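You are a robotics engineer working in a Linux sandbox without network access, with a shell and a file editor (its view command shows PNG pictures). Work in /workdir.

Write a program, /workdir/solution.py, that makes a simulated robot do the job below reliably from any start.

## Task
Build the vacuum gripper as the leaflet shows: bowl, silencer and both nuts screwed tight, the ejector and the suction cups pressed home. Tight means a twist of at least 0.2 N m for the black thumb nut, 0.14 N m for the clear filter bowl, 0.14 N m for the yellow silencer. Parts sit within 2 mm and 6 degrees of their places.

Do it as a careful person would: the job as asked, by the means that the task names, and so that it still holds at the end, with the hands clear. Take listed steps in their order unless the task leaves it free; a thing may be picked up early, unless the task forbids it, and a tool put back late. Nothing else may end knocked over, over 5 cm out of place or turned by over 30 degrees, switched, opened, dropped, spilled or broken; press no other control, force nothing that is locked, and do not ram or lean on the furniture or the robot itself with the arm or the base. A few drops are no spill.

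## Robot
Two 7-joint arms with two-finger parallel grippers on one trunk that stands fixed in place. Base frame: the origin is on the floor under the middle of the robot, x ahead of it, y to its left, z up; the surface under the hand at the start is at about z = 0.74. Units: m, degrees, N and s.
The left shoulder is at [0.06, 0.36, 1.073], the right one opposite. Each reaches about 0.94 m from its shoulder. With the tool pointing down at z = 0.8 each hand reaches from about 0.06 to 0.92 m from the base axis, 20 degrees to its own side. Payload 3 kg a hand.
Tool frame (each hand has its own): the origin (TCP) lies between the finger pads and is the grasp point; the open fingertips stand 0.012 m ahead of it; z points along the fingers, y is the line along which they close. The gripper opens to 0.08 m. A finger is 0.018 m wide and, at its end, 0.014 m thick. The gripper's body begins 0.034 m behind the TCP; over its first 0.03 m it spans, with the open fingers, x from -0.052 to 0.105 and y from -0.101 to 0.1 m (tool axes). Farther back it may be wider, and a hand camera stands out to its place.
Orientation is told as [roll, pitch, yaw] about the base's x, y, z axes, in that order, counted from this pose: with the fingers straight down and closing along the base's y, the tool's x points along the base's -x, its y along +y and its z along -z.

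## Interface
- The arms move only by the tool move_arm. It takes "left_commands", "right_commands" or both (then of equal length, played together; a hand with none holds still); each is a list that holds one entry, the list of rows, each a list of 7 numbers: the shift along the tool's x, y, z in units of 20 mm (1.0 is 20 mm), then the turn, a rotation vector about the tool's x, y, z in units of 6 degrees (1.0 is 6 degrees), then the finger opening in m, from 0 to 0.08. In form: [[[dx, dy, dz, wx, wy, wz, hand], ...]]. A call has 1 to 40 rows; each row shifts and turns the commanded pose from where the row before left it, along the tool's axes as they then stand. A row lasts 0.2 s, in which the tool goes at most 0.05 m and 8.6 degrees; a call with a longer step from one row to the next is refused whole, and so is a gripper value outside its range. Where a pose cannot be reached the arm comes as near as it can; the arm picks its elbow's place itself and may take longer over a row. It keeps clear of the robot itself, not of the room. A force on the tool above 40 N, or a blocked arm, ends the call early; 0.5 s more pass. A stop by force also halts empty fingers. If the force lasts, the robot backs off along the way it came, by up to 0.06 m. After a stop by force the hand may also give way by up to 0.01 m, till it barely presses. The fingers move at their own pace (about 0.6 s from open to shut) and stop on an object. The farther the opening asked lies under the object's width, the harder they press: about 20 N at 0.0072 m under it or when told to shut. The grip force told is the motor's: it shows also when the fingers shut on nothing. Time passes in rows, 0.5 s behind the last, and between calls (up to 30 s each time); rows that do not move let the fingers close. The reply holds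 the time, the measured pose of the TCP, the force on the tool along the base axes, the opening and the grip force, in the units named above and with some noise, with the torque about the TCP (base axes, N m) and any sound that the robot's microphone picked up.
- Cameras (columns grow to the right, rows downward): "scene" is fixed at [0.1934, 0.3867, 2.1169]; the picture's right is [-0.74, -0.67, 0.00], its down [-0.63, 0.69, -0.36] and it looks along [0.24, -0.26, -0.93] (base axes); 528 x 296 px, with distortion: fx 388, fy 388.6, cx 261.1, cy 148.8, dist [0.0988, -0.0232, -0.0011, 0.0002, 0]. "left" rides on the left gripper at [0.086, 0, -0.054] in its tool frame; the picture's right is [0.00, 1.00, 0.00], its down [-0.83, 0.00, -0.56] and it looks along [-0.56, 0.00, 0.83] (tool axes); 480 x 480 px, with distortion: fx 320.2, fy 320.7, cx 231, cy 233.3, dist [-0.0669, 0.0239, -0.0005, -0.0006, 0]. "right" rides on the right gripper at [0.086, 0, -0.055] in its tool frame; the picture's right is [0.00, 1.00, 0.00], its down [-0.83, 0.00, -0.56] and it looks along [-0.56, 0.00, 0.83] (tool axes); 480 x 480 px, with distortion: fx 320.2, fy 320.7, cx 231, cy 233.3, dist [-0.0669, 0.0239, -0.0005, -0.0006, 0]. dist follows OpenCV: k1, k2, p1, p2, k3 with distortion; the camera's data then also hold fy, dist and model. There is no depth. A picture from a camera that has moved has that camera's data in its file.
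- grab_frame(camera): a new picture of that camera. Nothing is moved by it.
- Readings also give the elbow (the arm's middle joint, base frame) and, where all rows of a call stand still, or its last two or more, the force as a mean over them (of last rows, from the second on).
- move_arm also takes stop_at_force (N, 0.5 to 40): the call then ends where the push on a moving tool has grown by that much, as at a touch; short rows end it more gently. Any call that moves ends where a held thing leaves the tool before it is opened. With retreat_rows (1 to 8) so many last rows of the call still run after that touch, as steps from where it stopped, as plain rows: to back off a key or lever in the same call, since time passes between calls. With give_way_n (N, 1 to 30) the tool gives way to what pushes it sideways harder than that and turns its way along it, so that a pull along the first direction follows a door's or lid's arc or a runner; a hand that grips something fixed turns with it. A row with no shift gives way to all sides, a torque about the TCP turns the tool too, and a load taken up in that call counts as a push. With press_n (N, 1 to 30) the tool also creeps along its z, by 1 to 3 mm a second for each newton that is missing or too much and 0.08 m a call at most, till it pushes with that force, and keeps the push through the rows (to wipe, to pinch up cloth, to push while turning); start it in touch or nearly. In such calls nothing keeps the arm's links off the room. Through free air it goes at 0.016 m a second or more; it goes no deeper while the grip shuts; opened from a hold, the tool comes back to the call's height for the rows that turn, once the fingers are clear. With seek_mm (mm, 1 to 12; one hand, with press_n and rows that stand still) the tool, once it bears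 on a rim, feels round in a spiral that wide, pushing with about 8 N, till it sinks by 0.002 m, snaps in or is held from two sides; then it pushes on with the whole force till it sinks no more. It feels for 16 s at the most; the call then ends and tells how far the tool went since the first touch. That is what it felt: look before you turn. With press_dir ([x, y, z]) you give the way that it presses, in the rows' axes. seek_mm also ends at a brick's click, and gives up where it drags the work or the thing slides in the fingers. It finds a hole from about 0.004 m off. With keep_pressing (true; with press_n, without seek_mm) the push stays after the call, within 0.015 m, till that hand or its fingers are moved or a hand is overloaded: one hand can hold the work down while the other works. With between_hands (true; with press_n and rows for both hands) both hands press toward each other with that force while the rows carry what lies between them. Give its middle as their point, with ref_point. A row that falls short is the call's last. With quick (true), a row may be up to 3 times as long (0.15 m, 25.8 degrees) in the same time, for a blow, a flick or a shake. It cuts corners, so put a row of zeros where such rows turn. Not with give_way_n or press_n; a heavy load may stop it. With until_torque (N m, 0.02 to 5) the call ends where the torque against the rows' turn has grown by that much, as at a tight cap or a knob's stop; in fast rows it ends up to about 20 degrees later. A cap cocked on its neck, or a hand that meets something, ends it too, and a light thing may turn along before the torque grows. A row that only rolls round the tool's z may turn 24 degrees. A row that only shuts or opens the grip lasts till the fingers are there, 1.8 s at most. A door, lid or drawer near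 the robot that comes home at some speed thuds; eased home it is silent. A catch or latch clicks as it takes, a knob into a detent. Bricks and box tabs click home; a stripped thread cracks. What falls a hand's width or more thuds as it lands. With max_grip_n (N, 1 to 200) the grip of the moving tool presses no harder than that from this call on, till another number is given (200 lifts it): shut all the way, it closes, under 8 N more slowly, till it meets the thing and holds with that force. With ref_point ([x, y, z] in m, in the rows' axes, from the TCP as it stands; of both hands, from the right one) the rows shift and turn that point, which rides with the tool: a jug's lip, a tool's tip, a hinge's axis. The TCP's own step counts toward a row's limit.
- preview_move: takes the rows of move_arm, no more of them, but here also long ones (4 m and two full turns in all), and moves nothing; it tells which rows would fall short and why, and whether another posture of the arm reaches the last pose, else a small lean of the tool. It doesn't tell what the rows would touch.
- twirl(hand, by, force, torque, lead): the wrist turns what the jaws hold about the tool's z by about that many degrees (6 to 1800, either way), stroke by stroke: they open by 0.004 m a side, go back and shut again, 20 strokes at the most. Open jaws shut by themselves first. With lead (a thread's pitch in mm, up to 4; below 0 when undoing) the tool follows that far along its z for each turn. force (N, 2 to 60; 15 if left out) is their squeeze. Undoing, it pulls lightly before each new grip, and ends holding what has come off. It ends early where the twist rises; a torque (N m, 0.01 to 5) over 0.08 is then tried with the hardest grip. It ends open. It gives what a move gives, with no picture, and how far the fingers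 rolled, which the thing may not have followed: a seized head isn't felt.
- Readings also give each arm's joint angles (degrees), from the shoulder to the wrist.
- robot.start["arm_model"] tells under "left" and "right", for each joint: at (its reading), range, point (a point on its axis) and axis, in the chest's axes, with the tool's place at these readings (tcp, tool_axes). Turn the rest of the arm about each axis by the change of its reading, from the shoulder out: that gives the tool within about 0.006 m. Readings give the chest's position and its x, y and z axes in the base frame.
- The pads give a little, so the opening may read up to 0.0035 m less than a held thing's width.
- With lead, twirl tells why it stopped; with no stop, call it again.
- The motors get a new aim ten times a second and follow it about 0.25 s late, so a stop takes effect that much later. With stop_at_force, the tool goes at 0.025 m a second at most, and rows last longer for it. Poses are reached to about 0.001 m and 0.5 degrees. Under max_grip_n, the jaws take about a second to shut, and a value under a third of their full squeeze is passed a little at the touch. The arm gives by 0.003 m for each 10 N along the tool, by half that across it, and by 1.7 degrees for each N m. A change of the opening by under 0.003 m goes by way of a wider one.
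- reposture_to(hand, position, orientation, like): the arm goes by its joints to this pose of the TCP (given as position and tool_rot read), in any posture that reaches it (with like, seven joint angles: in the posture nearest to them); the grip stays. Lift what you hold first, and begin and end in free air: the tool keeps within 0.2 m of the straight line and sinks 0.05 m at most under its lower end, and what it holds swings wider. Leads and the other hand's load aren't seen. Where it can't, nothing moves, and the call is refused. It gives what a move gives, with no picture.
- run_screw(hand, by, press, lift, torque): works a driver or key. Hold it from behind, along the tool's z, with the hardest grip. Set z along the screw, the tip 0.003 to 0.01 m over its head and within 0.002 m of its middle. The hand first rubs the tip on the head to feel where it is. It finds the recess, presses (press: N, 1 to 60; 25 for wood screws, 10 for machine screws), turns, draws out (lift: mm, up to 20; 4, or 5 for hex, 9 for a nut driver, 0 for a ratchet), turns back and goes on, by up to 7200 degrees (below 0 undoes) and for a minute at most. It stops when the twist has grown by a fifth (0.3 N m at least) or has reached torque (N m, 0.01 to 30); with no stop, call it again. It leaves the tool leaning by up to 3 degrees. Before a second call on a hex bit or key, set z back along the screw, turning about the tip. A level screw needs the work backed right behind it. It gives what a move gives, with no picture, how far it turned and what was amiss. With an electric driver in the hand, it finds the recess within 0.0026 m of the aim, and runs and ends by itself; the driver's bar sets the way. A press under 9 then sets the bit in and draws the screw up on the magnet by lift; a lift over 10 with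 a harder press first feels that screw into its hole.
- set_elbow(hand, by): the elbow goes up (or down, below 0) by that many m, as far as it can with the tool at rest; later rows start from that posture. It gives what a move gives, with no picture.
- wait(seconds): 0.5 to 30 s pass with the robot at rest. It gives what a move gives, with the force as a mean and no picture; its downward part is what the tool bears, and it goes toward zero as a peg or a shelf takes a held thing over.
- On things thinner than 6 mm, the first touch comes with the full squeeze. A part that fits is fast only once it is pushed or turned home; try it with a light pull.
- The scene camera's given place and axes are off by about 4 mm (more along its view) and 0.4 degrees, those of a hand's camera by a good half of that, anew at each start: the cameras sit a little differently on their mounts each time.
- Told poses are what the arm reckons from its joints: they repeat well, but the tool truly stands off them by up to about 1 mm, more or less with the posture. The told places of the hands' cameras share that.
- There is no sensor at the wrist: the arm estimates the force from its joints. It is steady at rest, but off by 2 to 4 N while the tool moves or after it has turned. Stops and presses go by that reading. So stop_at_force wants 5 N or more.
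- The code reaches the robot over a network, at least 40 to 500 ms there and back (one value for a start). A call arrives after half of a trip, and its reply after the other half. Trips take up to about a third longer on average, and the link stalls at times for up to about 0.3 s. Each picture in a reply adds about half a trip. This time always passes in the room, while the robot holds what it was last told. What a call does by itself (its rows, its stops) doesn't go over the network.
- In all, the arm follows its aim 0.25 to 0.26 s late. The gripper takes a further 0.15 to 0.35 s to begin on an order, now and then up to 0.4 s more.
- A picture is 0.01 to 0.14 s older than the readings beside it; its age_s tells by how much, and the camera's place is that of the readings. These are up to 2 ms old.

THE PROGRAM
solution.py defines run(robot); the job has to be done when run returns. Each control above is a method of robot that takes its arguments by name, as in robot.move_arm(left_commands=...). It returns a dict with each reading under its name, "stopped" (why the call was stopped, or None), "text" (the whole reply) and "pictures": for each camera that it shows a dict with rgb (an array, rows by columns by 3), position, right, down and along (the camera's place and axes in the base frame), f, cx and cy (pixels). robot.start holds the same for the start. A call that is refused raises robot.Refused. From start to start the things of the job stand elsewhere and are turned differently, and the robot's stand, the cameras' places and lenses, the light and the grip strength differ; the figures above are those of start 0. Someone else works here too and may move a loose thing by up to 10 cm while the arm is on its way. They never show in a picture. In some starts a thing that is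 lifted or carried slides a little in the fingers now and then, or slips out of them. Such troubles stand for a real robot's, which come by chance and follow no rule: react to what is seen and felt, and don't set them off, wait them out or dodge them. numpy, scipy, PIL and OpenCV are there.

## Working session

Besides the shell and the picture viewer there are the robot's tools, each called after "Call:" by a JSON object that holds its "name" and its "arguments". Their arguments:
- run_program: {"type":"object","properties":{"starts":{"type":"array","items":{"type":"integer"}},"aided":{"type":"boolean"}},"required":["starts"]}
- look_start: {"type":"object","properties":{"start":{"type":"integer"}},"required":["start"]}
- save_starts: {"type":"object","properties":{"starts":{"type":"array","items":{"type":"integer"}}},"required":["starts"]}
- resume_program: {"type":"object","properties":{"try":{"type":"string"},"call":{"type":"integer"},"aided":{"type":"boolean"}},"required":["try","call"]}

Start 0 reads:
t: 0.0
left_position: [0.5391, 0.1803, 1.0355]
left_tool_rot: [0.1, 0.1, 0.0]
left_ft_force: [0.0, 0.0, 0.0]
left_torque: [0.0, 0.0, 0.0]
left_gripper_width: 0.0799
left_gripper_force: 0.0
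left_joint angles: [14.4, -3.8, 6.2, 128.5, 0.4, 55.4, 20.3]
left_elbow: [0.117, 0.336, 1.3942]
right_position: [0.6344, -0.2332, 1.0658]
right_tool_rot: [0.0, 0.0, 0.0]
right_ft_force: [0.0, 0.0, 0.0]
right_torque: [0.0, 0.0, 0.0]
right_gripper_width: 0.0799
right_gripper_force: 0.1
right_joint angles: [7.9, 7.2, 4.7, 110.3, -0.7, 62.6, 12.9]
right_elbow: [0.1789, -0.3369, 1.3759]
chest position: [-0.0, -0.0002, 1.073]
chest axes: [[1.0, 0.0004, 0.0], [-0.0004, 1.0, 0.0], [0.0, 0.0, 1.0]]
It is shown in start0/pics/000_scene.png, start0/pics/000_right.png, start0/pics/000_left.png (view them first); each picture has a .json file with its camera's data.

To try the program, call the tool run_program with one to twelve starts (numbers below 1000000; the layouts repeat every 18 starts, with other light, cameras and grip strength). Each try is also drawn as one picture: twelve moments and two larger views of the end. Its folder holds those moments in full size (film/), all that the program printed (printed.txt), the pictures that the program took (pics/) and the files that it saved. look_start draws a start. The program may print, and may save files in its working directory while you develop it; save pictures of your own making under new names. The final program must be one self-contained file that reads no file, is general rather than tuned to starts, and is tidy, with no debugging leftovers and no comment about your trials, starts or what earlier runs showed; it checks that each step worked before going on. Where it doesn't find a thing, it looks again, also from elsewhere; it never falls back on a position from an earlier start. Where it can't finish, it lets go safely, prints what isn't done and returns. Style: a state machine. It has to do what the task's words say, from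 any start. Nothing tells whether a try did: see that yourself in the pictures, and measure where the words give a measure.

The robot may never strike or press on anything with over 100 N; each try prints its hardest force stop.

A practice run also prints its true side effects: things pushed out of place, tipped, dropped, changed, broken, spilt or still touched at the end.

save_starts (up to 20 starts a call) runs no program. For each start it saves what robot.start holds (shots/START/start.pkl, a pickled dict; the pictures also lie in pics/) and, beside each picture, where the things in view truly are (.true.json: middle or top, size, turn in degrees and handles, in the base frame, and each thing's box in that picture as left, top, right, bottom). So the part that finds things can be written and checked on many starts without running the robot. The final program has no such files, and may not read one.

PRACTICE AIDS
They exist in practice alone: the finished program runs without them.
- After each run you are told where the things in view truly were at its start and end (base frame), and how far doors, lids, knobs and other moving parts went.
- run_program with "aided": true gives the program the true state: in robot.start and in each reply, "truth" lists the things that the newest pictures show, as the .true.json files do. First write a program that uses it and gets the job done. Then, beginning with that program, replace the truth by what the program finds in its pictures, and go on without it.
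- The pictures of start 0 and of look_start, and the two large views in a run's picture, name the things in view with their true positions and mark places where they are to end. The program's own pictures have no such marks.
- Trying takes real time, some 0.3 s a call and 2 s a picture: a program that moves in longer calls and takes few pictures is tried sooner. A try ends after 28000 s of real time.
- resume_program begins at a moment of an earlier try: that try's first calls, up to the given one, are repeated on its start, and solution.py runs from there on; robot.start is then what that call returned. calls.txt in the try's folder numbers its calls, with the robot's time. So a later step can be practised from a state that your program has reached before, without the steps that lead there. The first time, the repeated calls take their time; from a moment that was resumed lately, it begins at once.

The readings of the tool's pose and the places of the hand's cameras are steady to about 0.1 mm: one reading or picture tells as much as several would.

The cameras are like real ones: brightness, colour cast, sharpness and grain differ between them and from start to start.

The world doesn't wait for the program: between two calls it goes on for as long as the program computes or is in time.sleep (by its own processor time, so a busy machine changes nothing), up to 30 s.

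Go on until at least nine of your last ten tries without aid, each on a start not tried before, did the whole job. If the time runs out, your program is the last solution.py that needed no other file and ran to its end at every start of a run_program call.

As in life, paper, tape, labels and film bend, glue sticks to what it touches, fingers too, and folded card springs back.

```bash
cd /workdir; ls -laR . | head -50; cat start0/pics/*.json; nproc; free -g; python3 -c "import cv2, scipy, numpy; print(cv2.__version__, scipy.__version__, numpy.__version__)"
```

```text
.:
total 16
drwxr-xr-x  4 agent agent 4096 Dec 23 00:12 .
drwxr-xr-x 22 root  root  4096 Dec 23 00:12 ..
drwxr-xr-x  2 agent agent 4096 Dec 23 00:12 pics
drwxr-xr-x  3 agent agent 4096 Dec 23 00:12 start0

./pics:
total 8
drwxr-xr-x 2 agent agent 4096 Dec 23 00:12 .
drwxr-xr-x 4 agent agent 4096 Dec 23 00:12 ..

./start0:
total 12
drwxr-xr-x 3 agent agent 4096 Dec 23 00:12 .
drwxr-xr-x 4 agent agent 4096 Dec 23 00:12 ..
drwxr-xr-x 2 agent agent 4096 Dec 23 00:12 pics

./start0/pics:
total 916
drwxr-xr-x 2 agent agent   4096 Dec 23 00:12 .
drwxr-xr-x 3 agent agent   4096 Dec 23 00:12 ..
-rw-r--r-- 1 agent agent    273 Jan  1  1970 000_left.json
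-rw-r--r-- 1 agent agent 321387 Jan  1  1970 000_left.png
-rw-r--r-- 1 agent agent    277 Jan  1  1970 000_right.json
-rw-r--r-- 1 agent agent 320738 Jan  1  1970 000_right.png
-rw-r--r-- 1 agent agent    278 Jan  1  1970 000_scene.json
-rw-r--r-- 1 agent agent 266286 Jan  1  1970 000_scene.png
{"position": [0.4546, 0.1799, 1.09], "right": [0.0011, 1.0, 0.0028], "down": [0.8276, -0.0025, 0.5613], "along": [0.5613, 0.0017, -0.8276], "f": 320.2, "cx": 231.0, "cy": 233.3, "fy": 320.7, "dist": [-0.0669, 0.0239, -0.0005, -0.0006, 0], "model": "radial", "age_s": 0.111}{"position": [0.5489, -0.2333, 1.1209], "right": [0.0014, 1.0, 0.0005], "down": [0.8267, -0.0015, 0.5625], "along": [0.5625, -0.0004, -0.8267], "f": 320.2, "cx": 231.0, "cy": 233.3, "fy": 320.7, "dist": [-0.0669, 0.0239, -0.0005, -0.0006, 0], "model": "radial", "age_s": 0.099}{"position": [0.1934, 0.3867, 2.1169], "right": [-0.7391, -0.6736, 0.0], "down": [-0.6293, 0.6904, -0.3568], "along": [0.2403, -0.2637, -0.9342], "f": 388.0, "cx": 261.1, "cy": 148.8, "fy": 388.6, "dist": [0.0988, -0.0232, -0.0011, 0.0002, 0], "model": "radial", "age_s": 0.114}2
               total        used        free      shared  buff/cache   available
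Mem:               3           0           3           0           0           3
Swap:              0           0           0
4.12.0 1.16.1 2.3.5
```

View /workdir/start0/pics/000_scene.png

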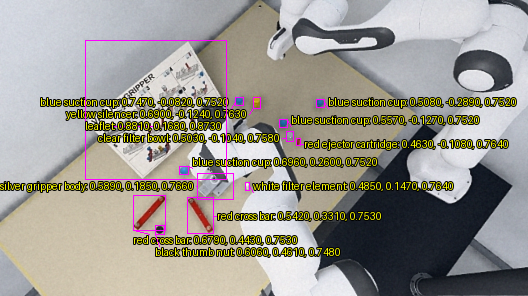

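View /workdir/start0/pics/000_right.png

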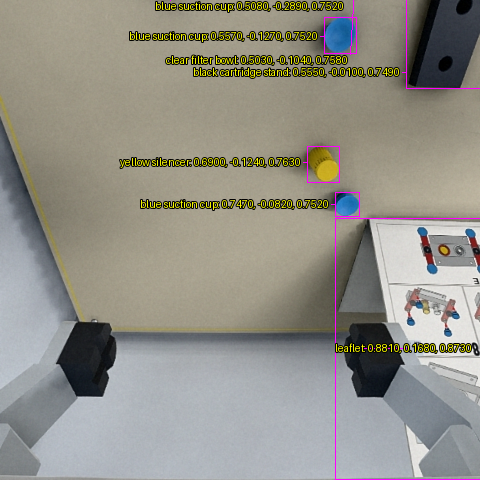

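View /workdir/start0/pics/000_left.png

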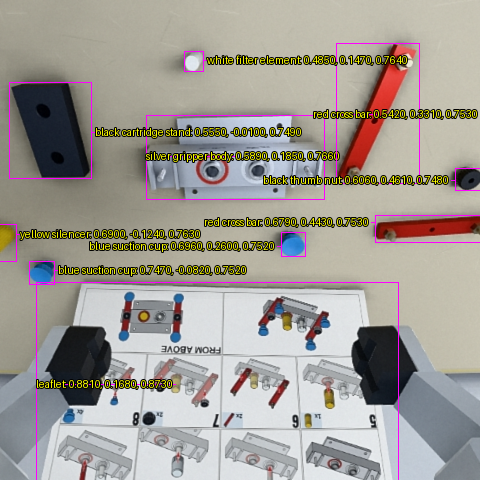

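Call:
{"name": "save_starts", "arguments": {"starts": [0,1,2,3,4,5,6,7,8,9,10,11,12,13,14,15,16,17]}}

```text
shots/0: start.pkl, pics/000_scene.true.json, pics/000_right.true.json, pics/000_left.true.json
shots/1: start.pkl, pics/000_scene.true.json, pics/000_right.true.json, pics/000_left.true.json
shots/2: start.pkl, pics/000_scene.true.json, pics/000_right.true.json, pics/000_left.true.json
shots/3: start.pkl, pics/000_scene.true.json, pics/000_right.true.json, pics/000_left.true.json
shots/4: start.pkl, pics/000_scene.true.json, pics/000_right.true.json, pics/000_left.true.json
shots/5: start.pkl, pics/000_scene.true.json, pics/000_right.true.json, pics/000_left.true.json
shots/6: start.pkl, pics/000_scene.true.json, pics/000_right.true.json, pics/000_left.true.json
shots/7: start.pkl, pics/000_scene.true.json, pics/000_right.true.json, pics/000_left.true.json
shots/8: start.pkl, pics/000_scene.true.json, pics/000_right.true.json, pics/000_left.true.json
shots/9: start.pkl, pics/000_scene.true.json, pics/000_right.true.json, pics/000_left.true.json
shots/10: start.pkl, pics/000_scene.true.json, pics/000_right.true.json, pics/000_left.true.json
shots/11: start.pkl, pics/000_scene.true.json, pics/000_right.true.json, pics/000_left.true.json
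shots/12: start.pkl, pics/000_scene.true.json, pics/000_right.true.json, pics/000_left.true.json
shots/13: start.pkl, pics/000_scene.true.json, pics/000_right.true.json, pics/000_left.true.json
shots/14: start.pkl, pics/000_scene.true.json, pics/000_right.true.json, pics/000_left.true.json
shots/15: start.pkl, pics/000_scene.true.json, pics/000_right.true.json, pics/000_left.true.json
shots/16: start.pkl, pics/000_scene.true.json, pics/000_right.true.json, pics/000_left.true.json
shots/17: start.pkl, pics/000_scene.true.json, pics/000_right.true.json, pics/000_left.true.json
```

Call:
{"name": "look_start", "arguments": {"start": 1}}

```text
t: 0.0
left_position: [0.541, 0.3141, 1.0552]
left_tool_rot: [0.0, 0.0, 0.1]
left_ft_force: [0.0, 0.0, 0.0]
left_torque: [0.0, 0.0, 0.0]
left_gripper_width: 0.0801
left_gripper_force: 0.0
left_joint angles: [0.9, -9.9, 4.4, 132.3, 0.9, 57.6, 4.8]
left_elbow: [0.086, 0.353, 1.398]
right_position: [0.6339, -0.2433, 1.035]
right_tool_rot: [0.0, 0.0, 0.1]
right_ft_force: [0.0, 0.0, 0.0]
right_torque: [0.0, 0.0, 0.0]
right_gripper_width: 0.0801
right_gripper_force: 0.0
right_joint angles: [6.8, 8.4, 4.8, 113.3, -0.8, 58.4, 12.0]
right_elbow: [0.1859, -0.3379, 1.3739]
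chest position: [-0.0001, -0.0001, 1.073]
chest axes: [[1.0, 0.0004, 0.0], [-0.0004, 1.0, 0.0], [0.0, 0.0, 1.0]]
pictures: runs/002_start1/pics/000_scene.png, runs/002_start1/pics/000_right.png, runs/002_start1/pics/000_left.png
```

```bash
cd /workdir; ls -R shots/0 runs; for c in scene left right; do echo; cat shots/0/pics/000_$c.true.json; done; python3 -c "
import pickle
d=pickle.load(open('shots/0/start.pkl','rb'))
for k,v in d.items():
    if k=='pictures':
        for c,p in v.items(): print(c,{a:(b if a!='rgb' else b.shape) for a,b in p.items()})
    else: print(k,repr(v))
"
```

```text
runs:
002_start1

runs/002_start1:
pics

runs/002_start1/pics:
000_left.json
000_left.png
000_right.json
000_right.png
000_scene.json
000_scene.png

shots/0:
pics
start.pkl

shots/0/pics:
000_left.json
000_left.png
000_left.true.json
000_right.json
000_right.png
000_right.true.json
000_scene.json
000_scene.png
000_scene.true.json

{"time_s": 0.0, "things": [{"name": "silver gripper body", "centre": [0.589, 0.185, 0.766], "size": [0.184, 0.096, 0.053], "yaw": -89.0, "tilt": 0, "foot_top_z": [0.74, 0.793], "box": [197, 173, 233, 199]}, {"name": "red cross bar", "centre": [0.542, 0.331, 0.753], "size": [0.02, 0.14, 0.027], "yaw": 78.0, "tilt": 0, "foot_top_z": [0.74, 0.767], "box": [187, 197, 213, 233]}, {"name": "red cross bar", "centre": [0.679, 0.443, 0.753], "size": [0.02, 0.14, 0.027], "yaw": -176.0, "tilt": 0, "foot_top_z": [0.74, 0.767], "box": [133, 195, 165, 230]}, {"name": "white filter element", "centre": [0.485, 0.147, 0.764], "size": [0.012, 0.012, 0.048], "yaw": 67.0, "tilt": 0, "foot_top_z": [0.74, 0.788], "box": [245, 182, 249, 190]}, {"name": "black thumb nut", "centre": [0.606, 0.461, 0.748], "size": [0.025, 0.025, 0.016], "yaw": 112.0, "tilt": 0, "foot_top_z": [0.74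, 0.756], "box": [155, 225, 164, 234]}, {"name": "blue suction cup", "centre": [0.508, -0.289, 0.752], "size": [0.03, 0.03, 0.024], "yaw": 179.0, "tilt": 0, "foot_top_z": [0.74, 0.764], "box": [316, 99, 324, 107]}, {"name": "blue suction cup", "centre": [0.696, 0.26, 0.752], "size": [0.03, 0.03, 0.024], "yaw": -85.0, "tilt": 0, "foot_top_z": [0.74, 0.764], "box": [179, 166, 188, 174]}, {"name": "blue suction cup", "centre": [0.747, -0.082, 0.752], "size": [0.03, 0.03, 0.024], "yaw": 41.0, "tilt": 0, "foot_top_z": [0.74, 0.764], "box": [235, 97, 243, 105]}, {"name": "blue suction cup", "centre": [0.557, -0.127, 0.752], "size": [0.03, 0.03, 0.024], "yaw": -106.0, "tilt": 0, "foot_top_z": [0.74, 0.764], "box": [279, 119, 287, 127]}, {"name": "red ejector cartridge", "centre": [0.463, -0.108, 0.764], "size": [0.012, 0.012, 0.048], "yaw": 88.0, "tilt": 0, "foot_top_z": [0.74, 0.788], "box": [296, 138, 300, 145]}, {"name": "clear filter bowl", "centre": [0.503, -0.104, 0.758], "size": [0.026, 0.026, 0.036], "yaw": -110.0, "tilt": 0, "foot_top_z": [0.74, 0.776], "box": [286, 131, 293, 141]}, {"name": "yellow silencer", "centre": [0.69, -0.124, 0.763], "size": [0.026, 0.026, 0.046], "yaw": -147.0, "tilt": 0, "foot_top_z": [0.74, 0.786], "box": [253, 97, 260, 108]}, {"name": "black cartridge stand", "centre": [0.555, -0.01, 0.749], "size": [0.05, 0.096, 0.018], "yaw": -90.0, "tilt": 0, "foot_top_z": [0.74, 0.758]}, {"name": "leaflet", "centre": [0.881, 0.168, 0.873], "size": [0.42, 0.193, 0.265], "yaw": -92.0, "tilt": 0, "foot_top_z": [0.74, 1.005], "box": [85, 40, 226, 179]}]}
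{"time_s": 0.0, "things": [{"name": "silver gripper body", "centre": [0.589, 0.185, 0.766], "size": [0.184, 0.096, 0.053], "yaw": -89.0, "tilt": 0, "foot_top_z": [0.74, 0.793], "box": [146, 115, 324, 199]}, {"name": "red cross bar", "centre": [0.542, 0.331, 0.753], "size": [0.02, 0.14, 0.027], "yaw": 78.0, "tilt": 0, "foot_top_z": [0.74, 0.767], "box": [336, 43, 419, 183]}, {"name": "red cross bar", "centre": [0.679, 0.443, 0.753], "size": [0.02, 0.14, 0.027], "yaw": -176.0, "tilt": 0, "foot_top_z": [0.74, 0.767], "box": [375, 215, 484, 242]}, {"name": "white filter element", "centre": [0.485, 0.147, 0.764], "size": [0.012, 0.012, 0.048], "yaw": 67.0, "tilt": 0, "foot_top_z": [0.74, 0.788], "box": [184, 51, 203, 71]}, {"name": "black thumb nut", "centre": [0.606, 0.461, 0.748], "size": [0.025, 0.025, 0.016], "yaw": 112.0, "tilt": 0, "foot_top_z": [0.74, 0.756], "box": [455, 168, 483, 190]}, {"name": "blue suction cup", "centre": [0.508, -0.289, 0.752], "size": [0.03, 0.03, 0.024], "yaw": 179.0, "tilt": 0, "foot_top_z": [0.74, 0.764]}, {"name": "blue suction cup", "centre": [0.696, 0.26, 0.752], "size": [0.03, 0.03, 0.024], "yaw": -85.0, "tilt": 0, "foot_top_z": [0.74, 0.764], "box": [281, 232, 305, 256]}, {"name": "blue suction cup", "centre": [0.747, -0.082, 0.752], "size": [0.03, 0.03, 0.024], "yaw": 41.0, "tilt": 0, "foot_top_z": [0.74, 0.764], "box": [29, 261, 54, 284]}, {"name": "blue suction cup", "centre": [0.557, -0.127, 0.752], "size": [0.03, 0.03, 0.024], "yaw": -106.0, "tilt": 0, "foot_top_z": [0.74, 0.764]}, {"name": "red ejector cartridge", "centre": [0.463, -0.108, 0.764], "size": [0.012, 0.012, 0.048], "yaw": 88.0, "tilt": 0, "foot_top_z": [0.74, 0.788]}, {"name": "clear filter bowl", "centre": [0.503, -0.104, 0.758], "size": [0.026, 0.026, 0.036], "yaw":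 -110.0, "tilt": 0, "foot_top_z": [0.74, 0.776]}, {"name": "yellow silencer", "centre": [0.69, -0.124, 0.763], "size": [0.026, 0.026, 0.046], "yaw": -147.0, "tilt": 0, "foot_top_z": [0.74, 0.786], "box": [-23, 224, 16, 261]}, {"name": "black cartridge stand", "centre": [0.555, -0.01, 0.749], "size": [0.05, 0.096, 0.018], "yaw": -90.0, "tilt": 0, "foot_top_z": [0.74, 0.758], "box": [9, 82, 91, 178]}, {"name": "leaflet", "centre": [0.881, 0.168, 0.873], "size": [0.42, 0.193, 0.265], "yaw": -92.0, "tilt": 0, "foot_top_z": [0.74, 1.005], "box": [36, 282, 398, 485]}]}
{"time_s": 0.0, "things": [{"name": "silver gripper body", "centre": [0.589, 0.185, 0.766], "size": [0.184, 0.096, 0.053], "yaw": -89.0, "tilt": 0, "foot_top_z": [0.74, 0.793]}, {"name": "red cross bar", "centre": [0.542, 0.331, 0.753], "size": [0.02, 0.14, 0.027], "yaw": 78.0, "tilt": 0, "foot_top_z": [0.74, 0.767]}, {"name": "red cross bar", "centre": [0.679, 0.443, 0.753], "size": [0.02, 0.14, 0.027], "yaw": -176.0, "tilt": 0, "foot_top_z": [0.74, 0.767]}, {"name": "white filter element", "centre": [0.485, 0.147, 0.764], "size": [0.012, 0.012, 0.048], "yaw": 67.0, "tilt": 0, "foot_top_z": [0.74, 0.788]}, {"name": "black thumb nut", "centre": [0.606, 0.461, 0.748], "size": [0.025, 0.025, 0.016], "yaw": 112.0, "tilt": 0, "foot_top_z": [0.74, 0.756]}, {"name": "blue suction cup", "centre": [0.508, -0.289, 0.752], "size": [0.03, 0.03, 0.024], "yaw": 179.0, "tilt": 0, "foot_top_z": [0.74, 0.764], "box": [155, -21, 185, -8]}, {"name": "blue suction cup", "centre": [0.696, 0.26, 0.752], "size": [0.03, 0.03, 0.024], "yaw": -85.0, "tilt": 0, "foot_top_z": [0.74, 0.764]}, {"name": "blue suction cup", "centre": [0.747, -0.082, 0.752], "size": [0.03, 0.03, 0.024], "yaw": 41.0, "tilt": 0, "foot_top_z": [0.74, 0.764], "box":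 [335, 192, 359, 216]}, {"name": "blue suction cup", "centre": [0.557, -0.127, 0.752], "size": [0.03, 0.03, 0.024], "yaw": -106.0, "tilt": 0, "foot_top_z": [0.74, 0.764], "box": [324, 17, 356, 53]}, {"name": "red ejector cartridge", "centre": [0.463, -0.108, 0.764], "size": [0.012, 0.012, 0.048], "yaw": 88.0, "tilt": 0, "foot_top_z": [0.74, 0.788]}, {"name": "clear filter bowl", "centre": [0.503, -0.104, 0.758], "size": [0.026, 0.026, 0.036], "yaw": -110.0, "tilt": 0, "foot_top_z": [0.74, 0.776], "box": [354, -20, 386, -11]}, {"name": "yellow silencer", "centre": [0.69, -0.124, 0.763], "size": [0.026, 0.026, 0.046], "yaw": -147.0, "tilt": 0, "foot_top_z": [0.74, 0.786], "box": [307, 146, 339, 182]}, {"name": "black cartridge stand", "centre": [0.555, -0.01, 0.749], "size": [0.05, 0.096, 0.018], "yaw": -90.0, "tilt": 0, "foot_top_z": [0.74, 0.758], "box": [406, -19, 483, 88]}, {"name": "leaflet", "centre": [0.881, 0.168, 0.873], "size": [0.42, 0.193, 0.265], "yaw": -92.0, "tilt": 0, "foot_top_z": [0.74, 1.005], "box": [335, 218, 484, 479]}]}stopped None
text 't: 0.0\nleft_position: [0.5391, 0.1803, 1.0355]\nleft_tool_rot: [0.1, 0.1, 0.0]\nleft_ft_force: [0.0, 0.0, 0.0]\nleft_torque: [0.0, 0.0, 0.0]\nleft_gripper_width: 0.0799\nleft_gripper_force: 0.0\nleft_joint angles: [14.4, -3.8, 6.2, 128.5, 0.4, 55.4, 20.3]\nleft_elbow: [0.117, 0.336, 1.3942]\nright_position: [0.6344, -0.2332, 1.0658]\nright_tool_rot: [0.0, 0.0, 0.0]\nright_ft_force: [0.0, 0.0, 0.0]\nright_torque: [0.0, 0.0, 0.0]\nright_gripper_width: 0.0799\nright_gripper_force: 0.1\nright_joint angles: [7.9, 7.2, 4.7, 110.3, -0.7, 62.6, 12.9]\nright_elbow: [0.1789, -0.3369, 1.3759]\nchest position: [-0.0, -0.0002, 1.073]\nchest axes: [[1.0, 0.0004, 0.0], [-0.0004, 1.0, 0.0], [0.0, 0.0, 1.0]]'
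t 0.0
left_position [0.5391, 0.1803, 1.0355]
left_tool_rot [0.1, 0.1, 0.0]
left_ft_force [0.0, 0.0, 0.0]
left_torque [0.0, 0.0, 0.0]
left_gripper_width 0.0799
left_gripper_force 0.0
left_joint angles [14.4, -3.8, 6.2, 128.5, 0.4, 55.4, 20.3]
left_elbow [0.117, 0.336, 1.3942]
right_position [0.6344, -0.2332, 1.0658]
right_tool_rot [0.0, 0.0, 0.0]
right_ft_force [0.0, 0.0, 0.0]
right_torque [0.0, 0.0, 0.0]
right_gripper_width 0.0799
right_gripper_force 0.1
right_joint angles [7.9, 7.2, 4.7, 110.3, -0.7, 62.6, 12.9]
right_elbow [0.1789, -0.3369, 1.3759]
chest position [-0.0, -0.0002, 1.073]
chest axes [[1.0, 0.0004, 0.0], [-0.0004, 1.0, 0.0], [0.0, 0.0, 1.0]]
scene {'position': array([0.1934, 0.3867, 2.1169]), 'right': array([-0.7391, -0.6736,  0.    ]), 'down': array([-0.6293,  0.6904, -0.3568]), 'along': array([ 0.2403, -0.2637, -0.9342]), 'f': 388.0, 'cx': 261.1, 'cy': 148.8, 'fy': 388.6, 'dist': array([ 0.0988, -0.0232, -0.0011,  0.0002,  0.    ]), 'model': 'radial', 'age_s': 0.114, 'rgb': (296, 528, 3)}
right {'position': array([ 0.5489, -0.2333,  1.1209]), 'right': array([1.4e-03, 1.0e+00, 5.0e-04]), 'down': array([ 0.8267, -0.0015,  0.5625]), 'along': array([ 5.625e-01, -4.000e-04, -8.267e-01]), 'f': 320.2, 'cx': 231.0, 'cy': 233.3, 'fy': 320.7, 'dist': array([-0.0669,  0.0239, -0.0005, -0.0006,  0.    ]), 'model': 'radial', 'age_s': 0.099, 'rgb': (480, 480, 3)}
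left {'position': array([0.4546, 0.1799, 1.09  ]), 'right': array([0.0011, 1.    , 0.0028]), 'down': array([ 0.8276, -0.0025,  0.5613]), 'along': array([ 0.5613,  0.0017, -0.8276]), 'f': 320.2, 'cx': 231.0, 'cy': 233.3, 'fy': 320.7, 'dist': array([-0.0669,  0.0239, -0.0005, -0.0006,  0.    ]), 'model': 'radial', 'age_s': 0.111, 'rgb': (480, 480, 3)}
arm_model {'left': {'at': [14.38, -3.8, 6.16, 128.51, 0.41, 55.38, 20.32], 'range': [[-164.0, 164.0], [-99.0, 99.0], [-164.0, 164.0], [6.0, 174.0], [-164.0, 164.0], [-33.0, 179.0], [-209.0, 119.0]], 'point': [[0.06, 0.36, 0.0], [0.06, 0.36, 0.0], [0.0397, 0.3652, 0.3153], [0.1168, 0.3363, 0.3207], [0.4567, 0.2102, 0.1697], [0.4567, 0.2102, 0.1697], [0.5391, 0.1798, 0.0626]], 'axis': [[0.0, 0.0, -1.0], [0.2484, 0.9687, 0.0], [0.0641, -0.0164, -0.9978], [0.3506, 0.9365, 0.0071], [-0.771, 0.2844, 0.5698], [0.3468, 0.9379, 0.0012], [0.0014, -0.0018, 1.0]], 'slides': [False, False, False, False, False, False, False], 'tcp': [0.539, 0.18, -0.0374], 'tool_axes': [[-1.0, -0.0004, 0.0014], [-0.0004, 1.0, 0.0018], [-0.0014, 0.0018, -1.0]]}, 'right': {'at': [7.89, 7.17, 4.73, 110.25, -0.67, 62.62, 12.87], 'range': [[-164.0, 164.0], [-99.0, 99.0], [-164.0, 164.0], [6.0, 174.0], [-164.0, 164.0], [-33.0, 179.0], [-209.0, 119.0]], 'point': [[0.06, -0.36, 0.0], [0.06, -0.36, 0.0], [0.099, -0.3546, 0.3135], [0.1789, -0.3367, 0.3033], [0.5485, -0.2531, 0.1998], [0.5485, -0.2531, 0.1998], [0.6343, -0.2335, 0.0928]], 'axis': [[0.0, 0.0, 1.0], [-0.1373, 0.9905, 0.0], [0.1236, 0.0171, 0.9922], [-0.2178, 0.9759, 0.0103], [0.8655, 0.198, -0.4601], [-0.2231, 0.9748, -0.0002], [-0.0002, -0.0002, -1.0]], 'slides': [False, False, False, False, False, False, False], 'tcp': [0.6342, -0.2335, -0.0072], 'tool_axes': [[-1.0, -0.0003, 0.0002], [-0.0003, 1.0,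 -0.0002], [-0.0002, -0.0002, -1.0]]}}
```

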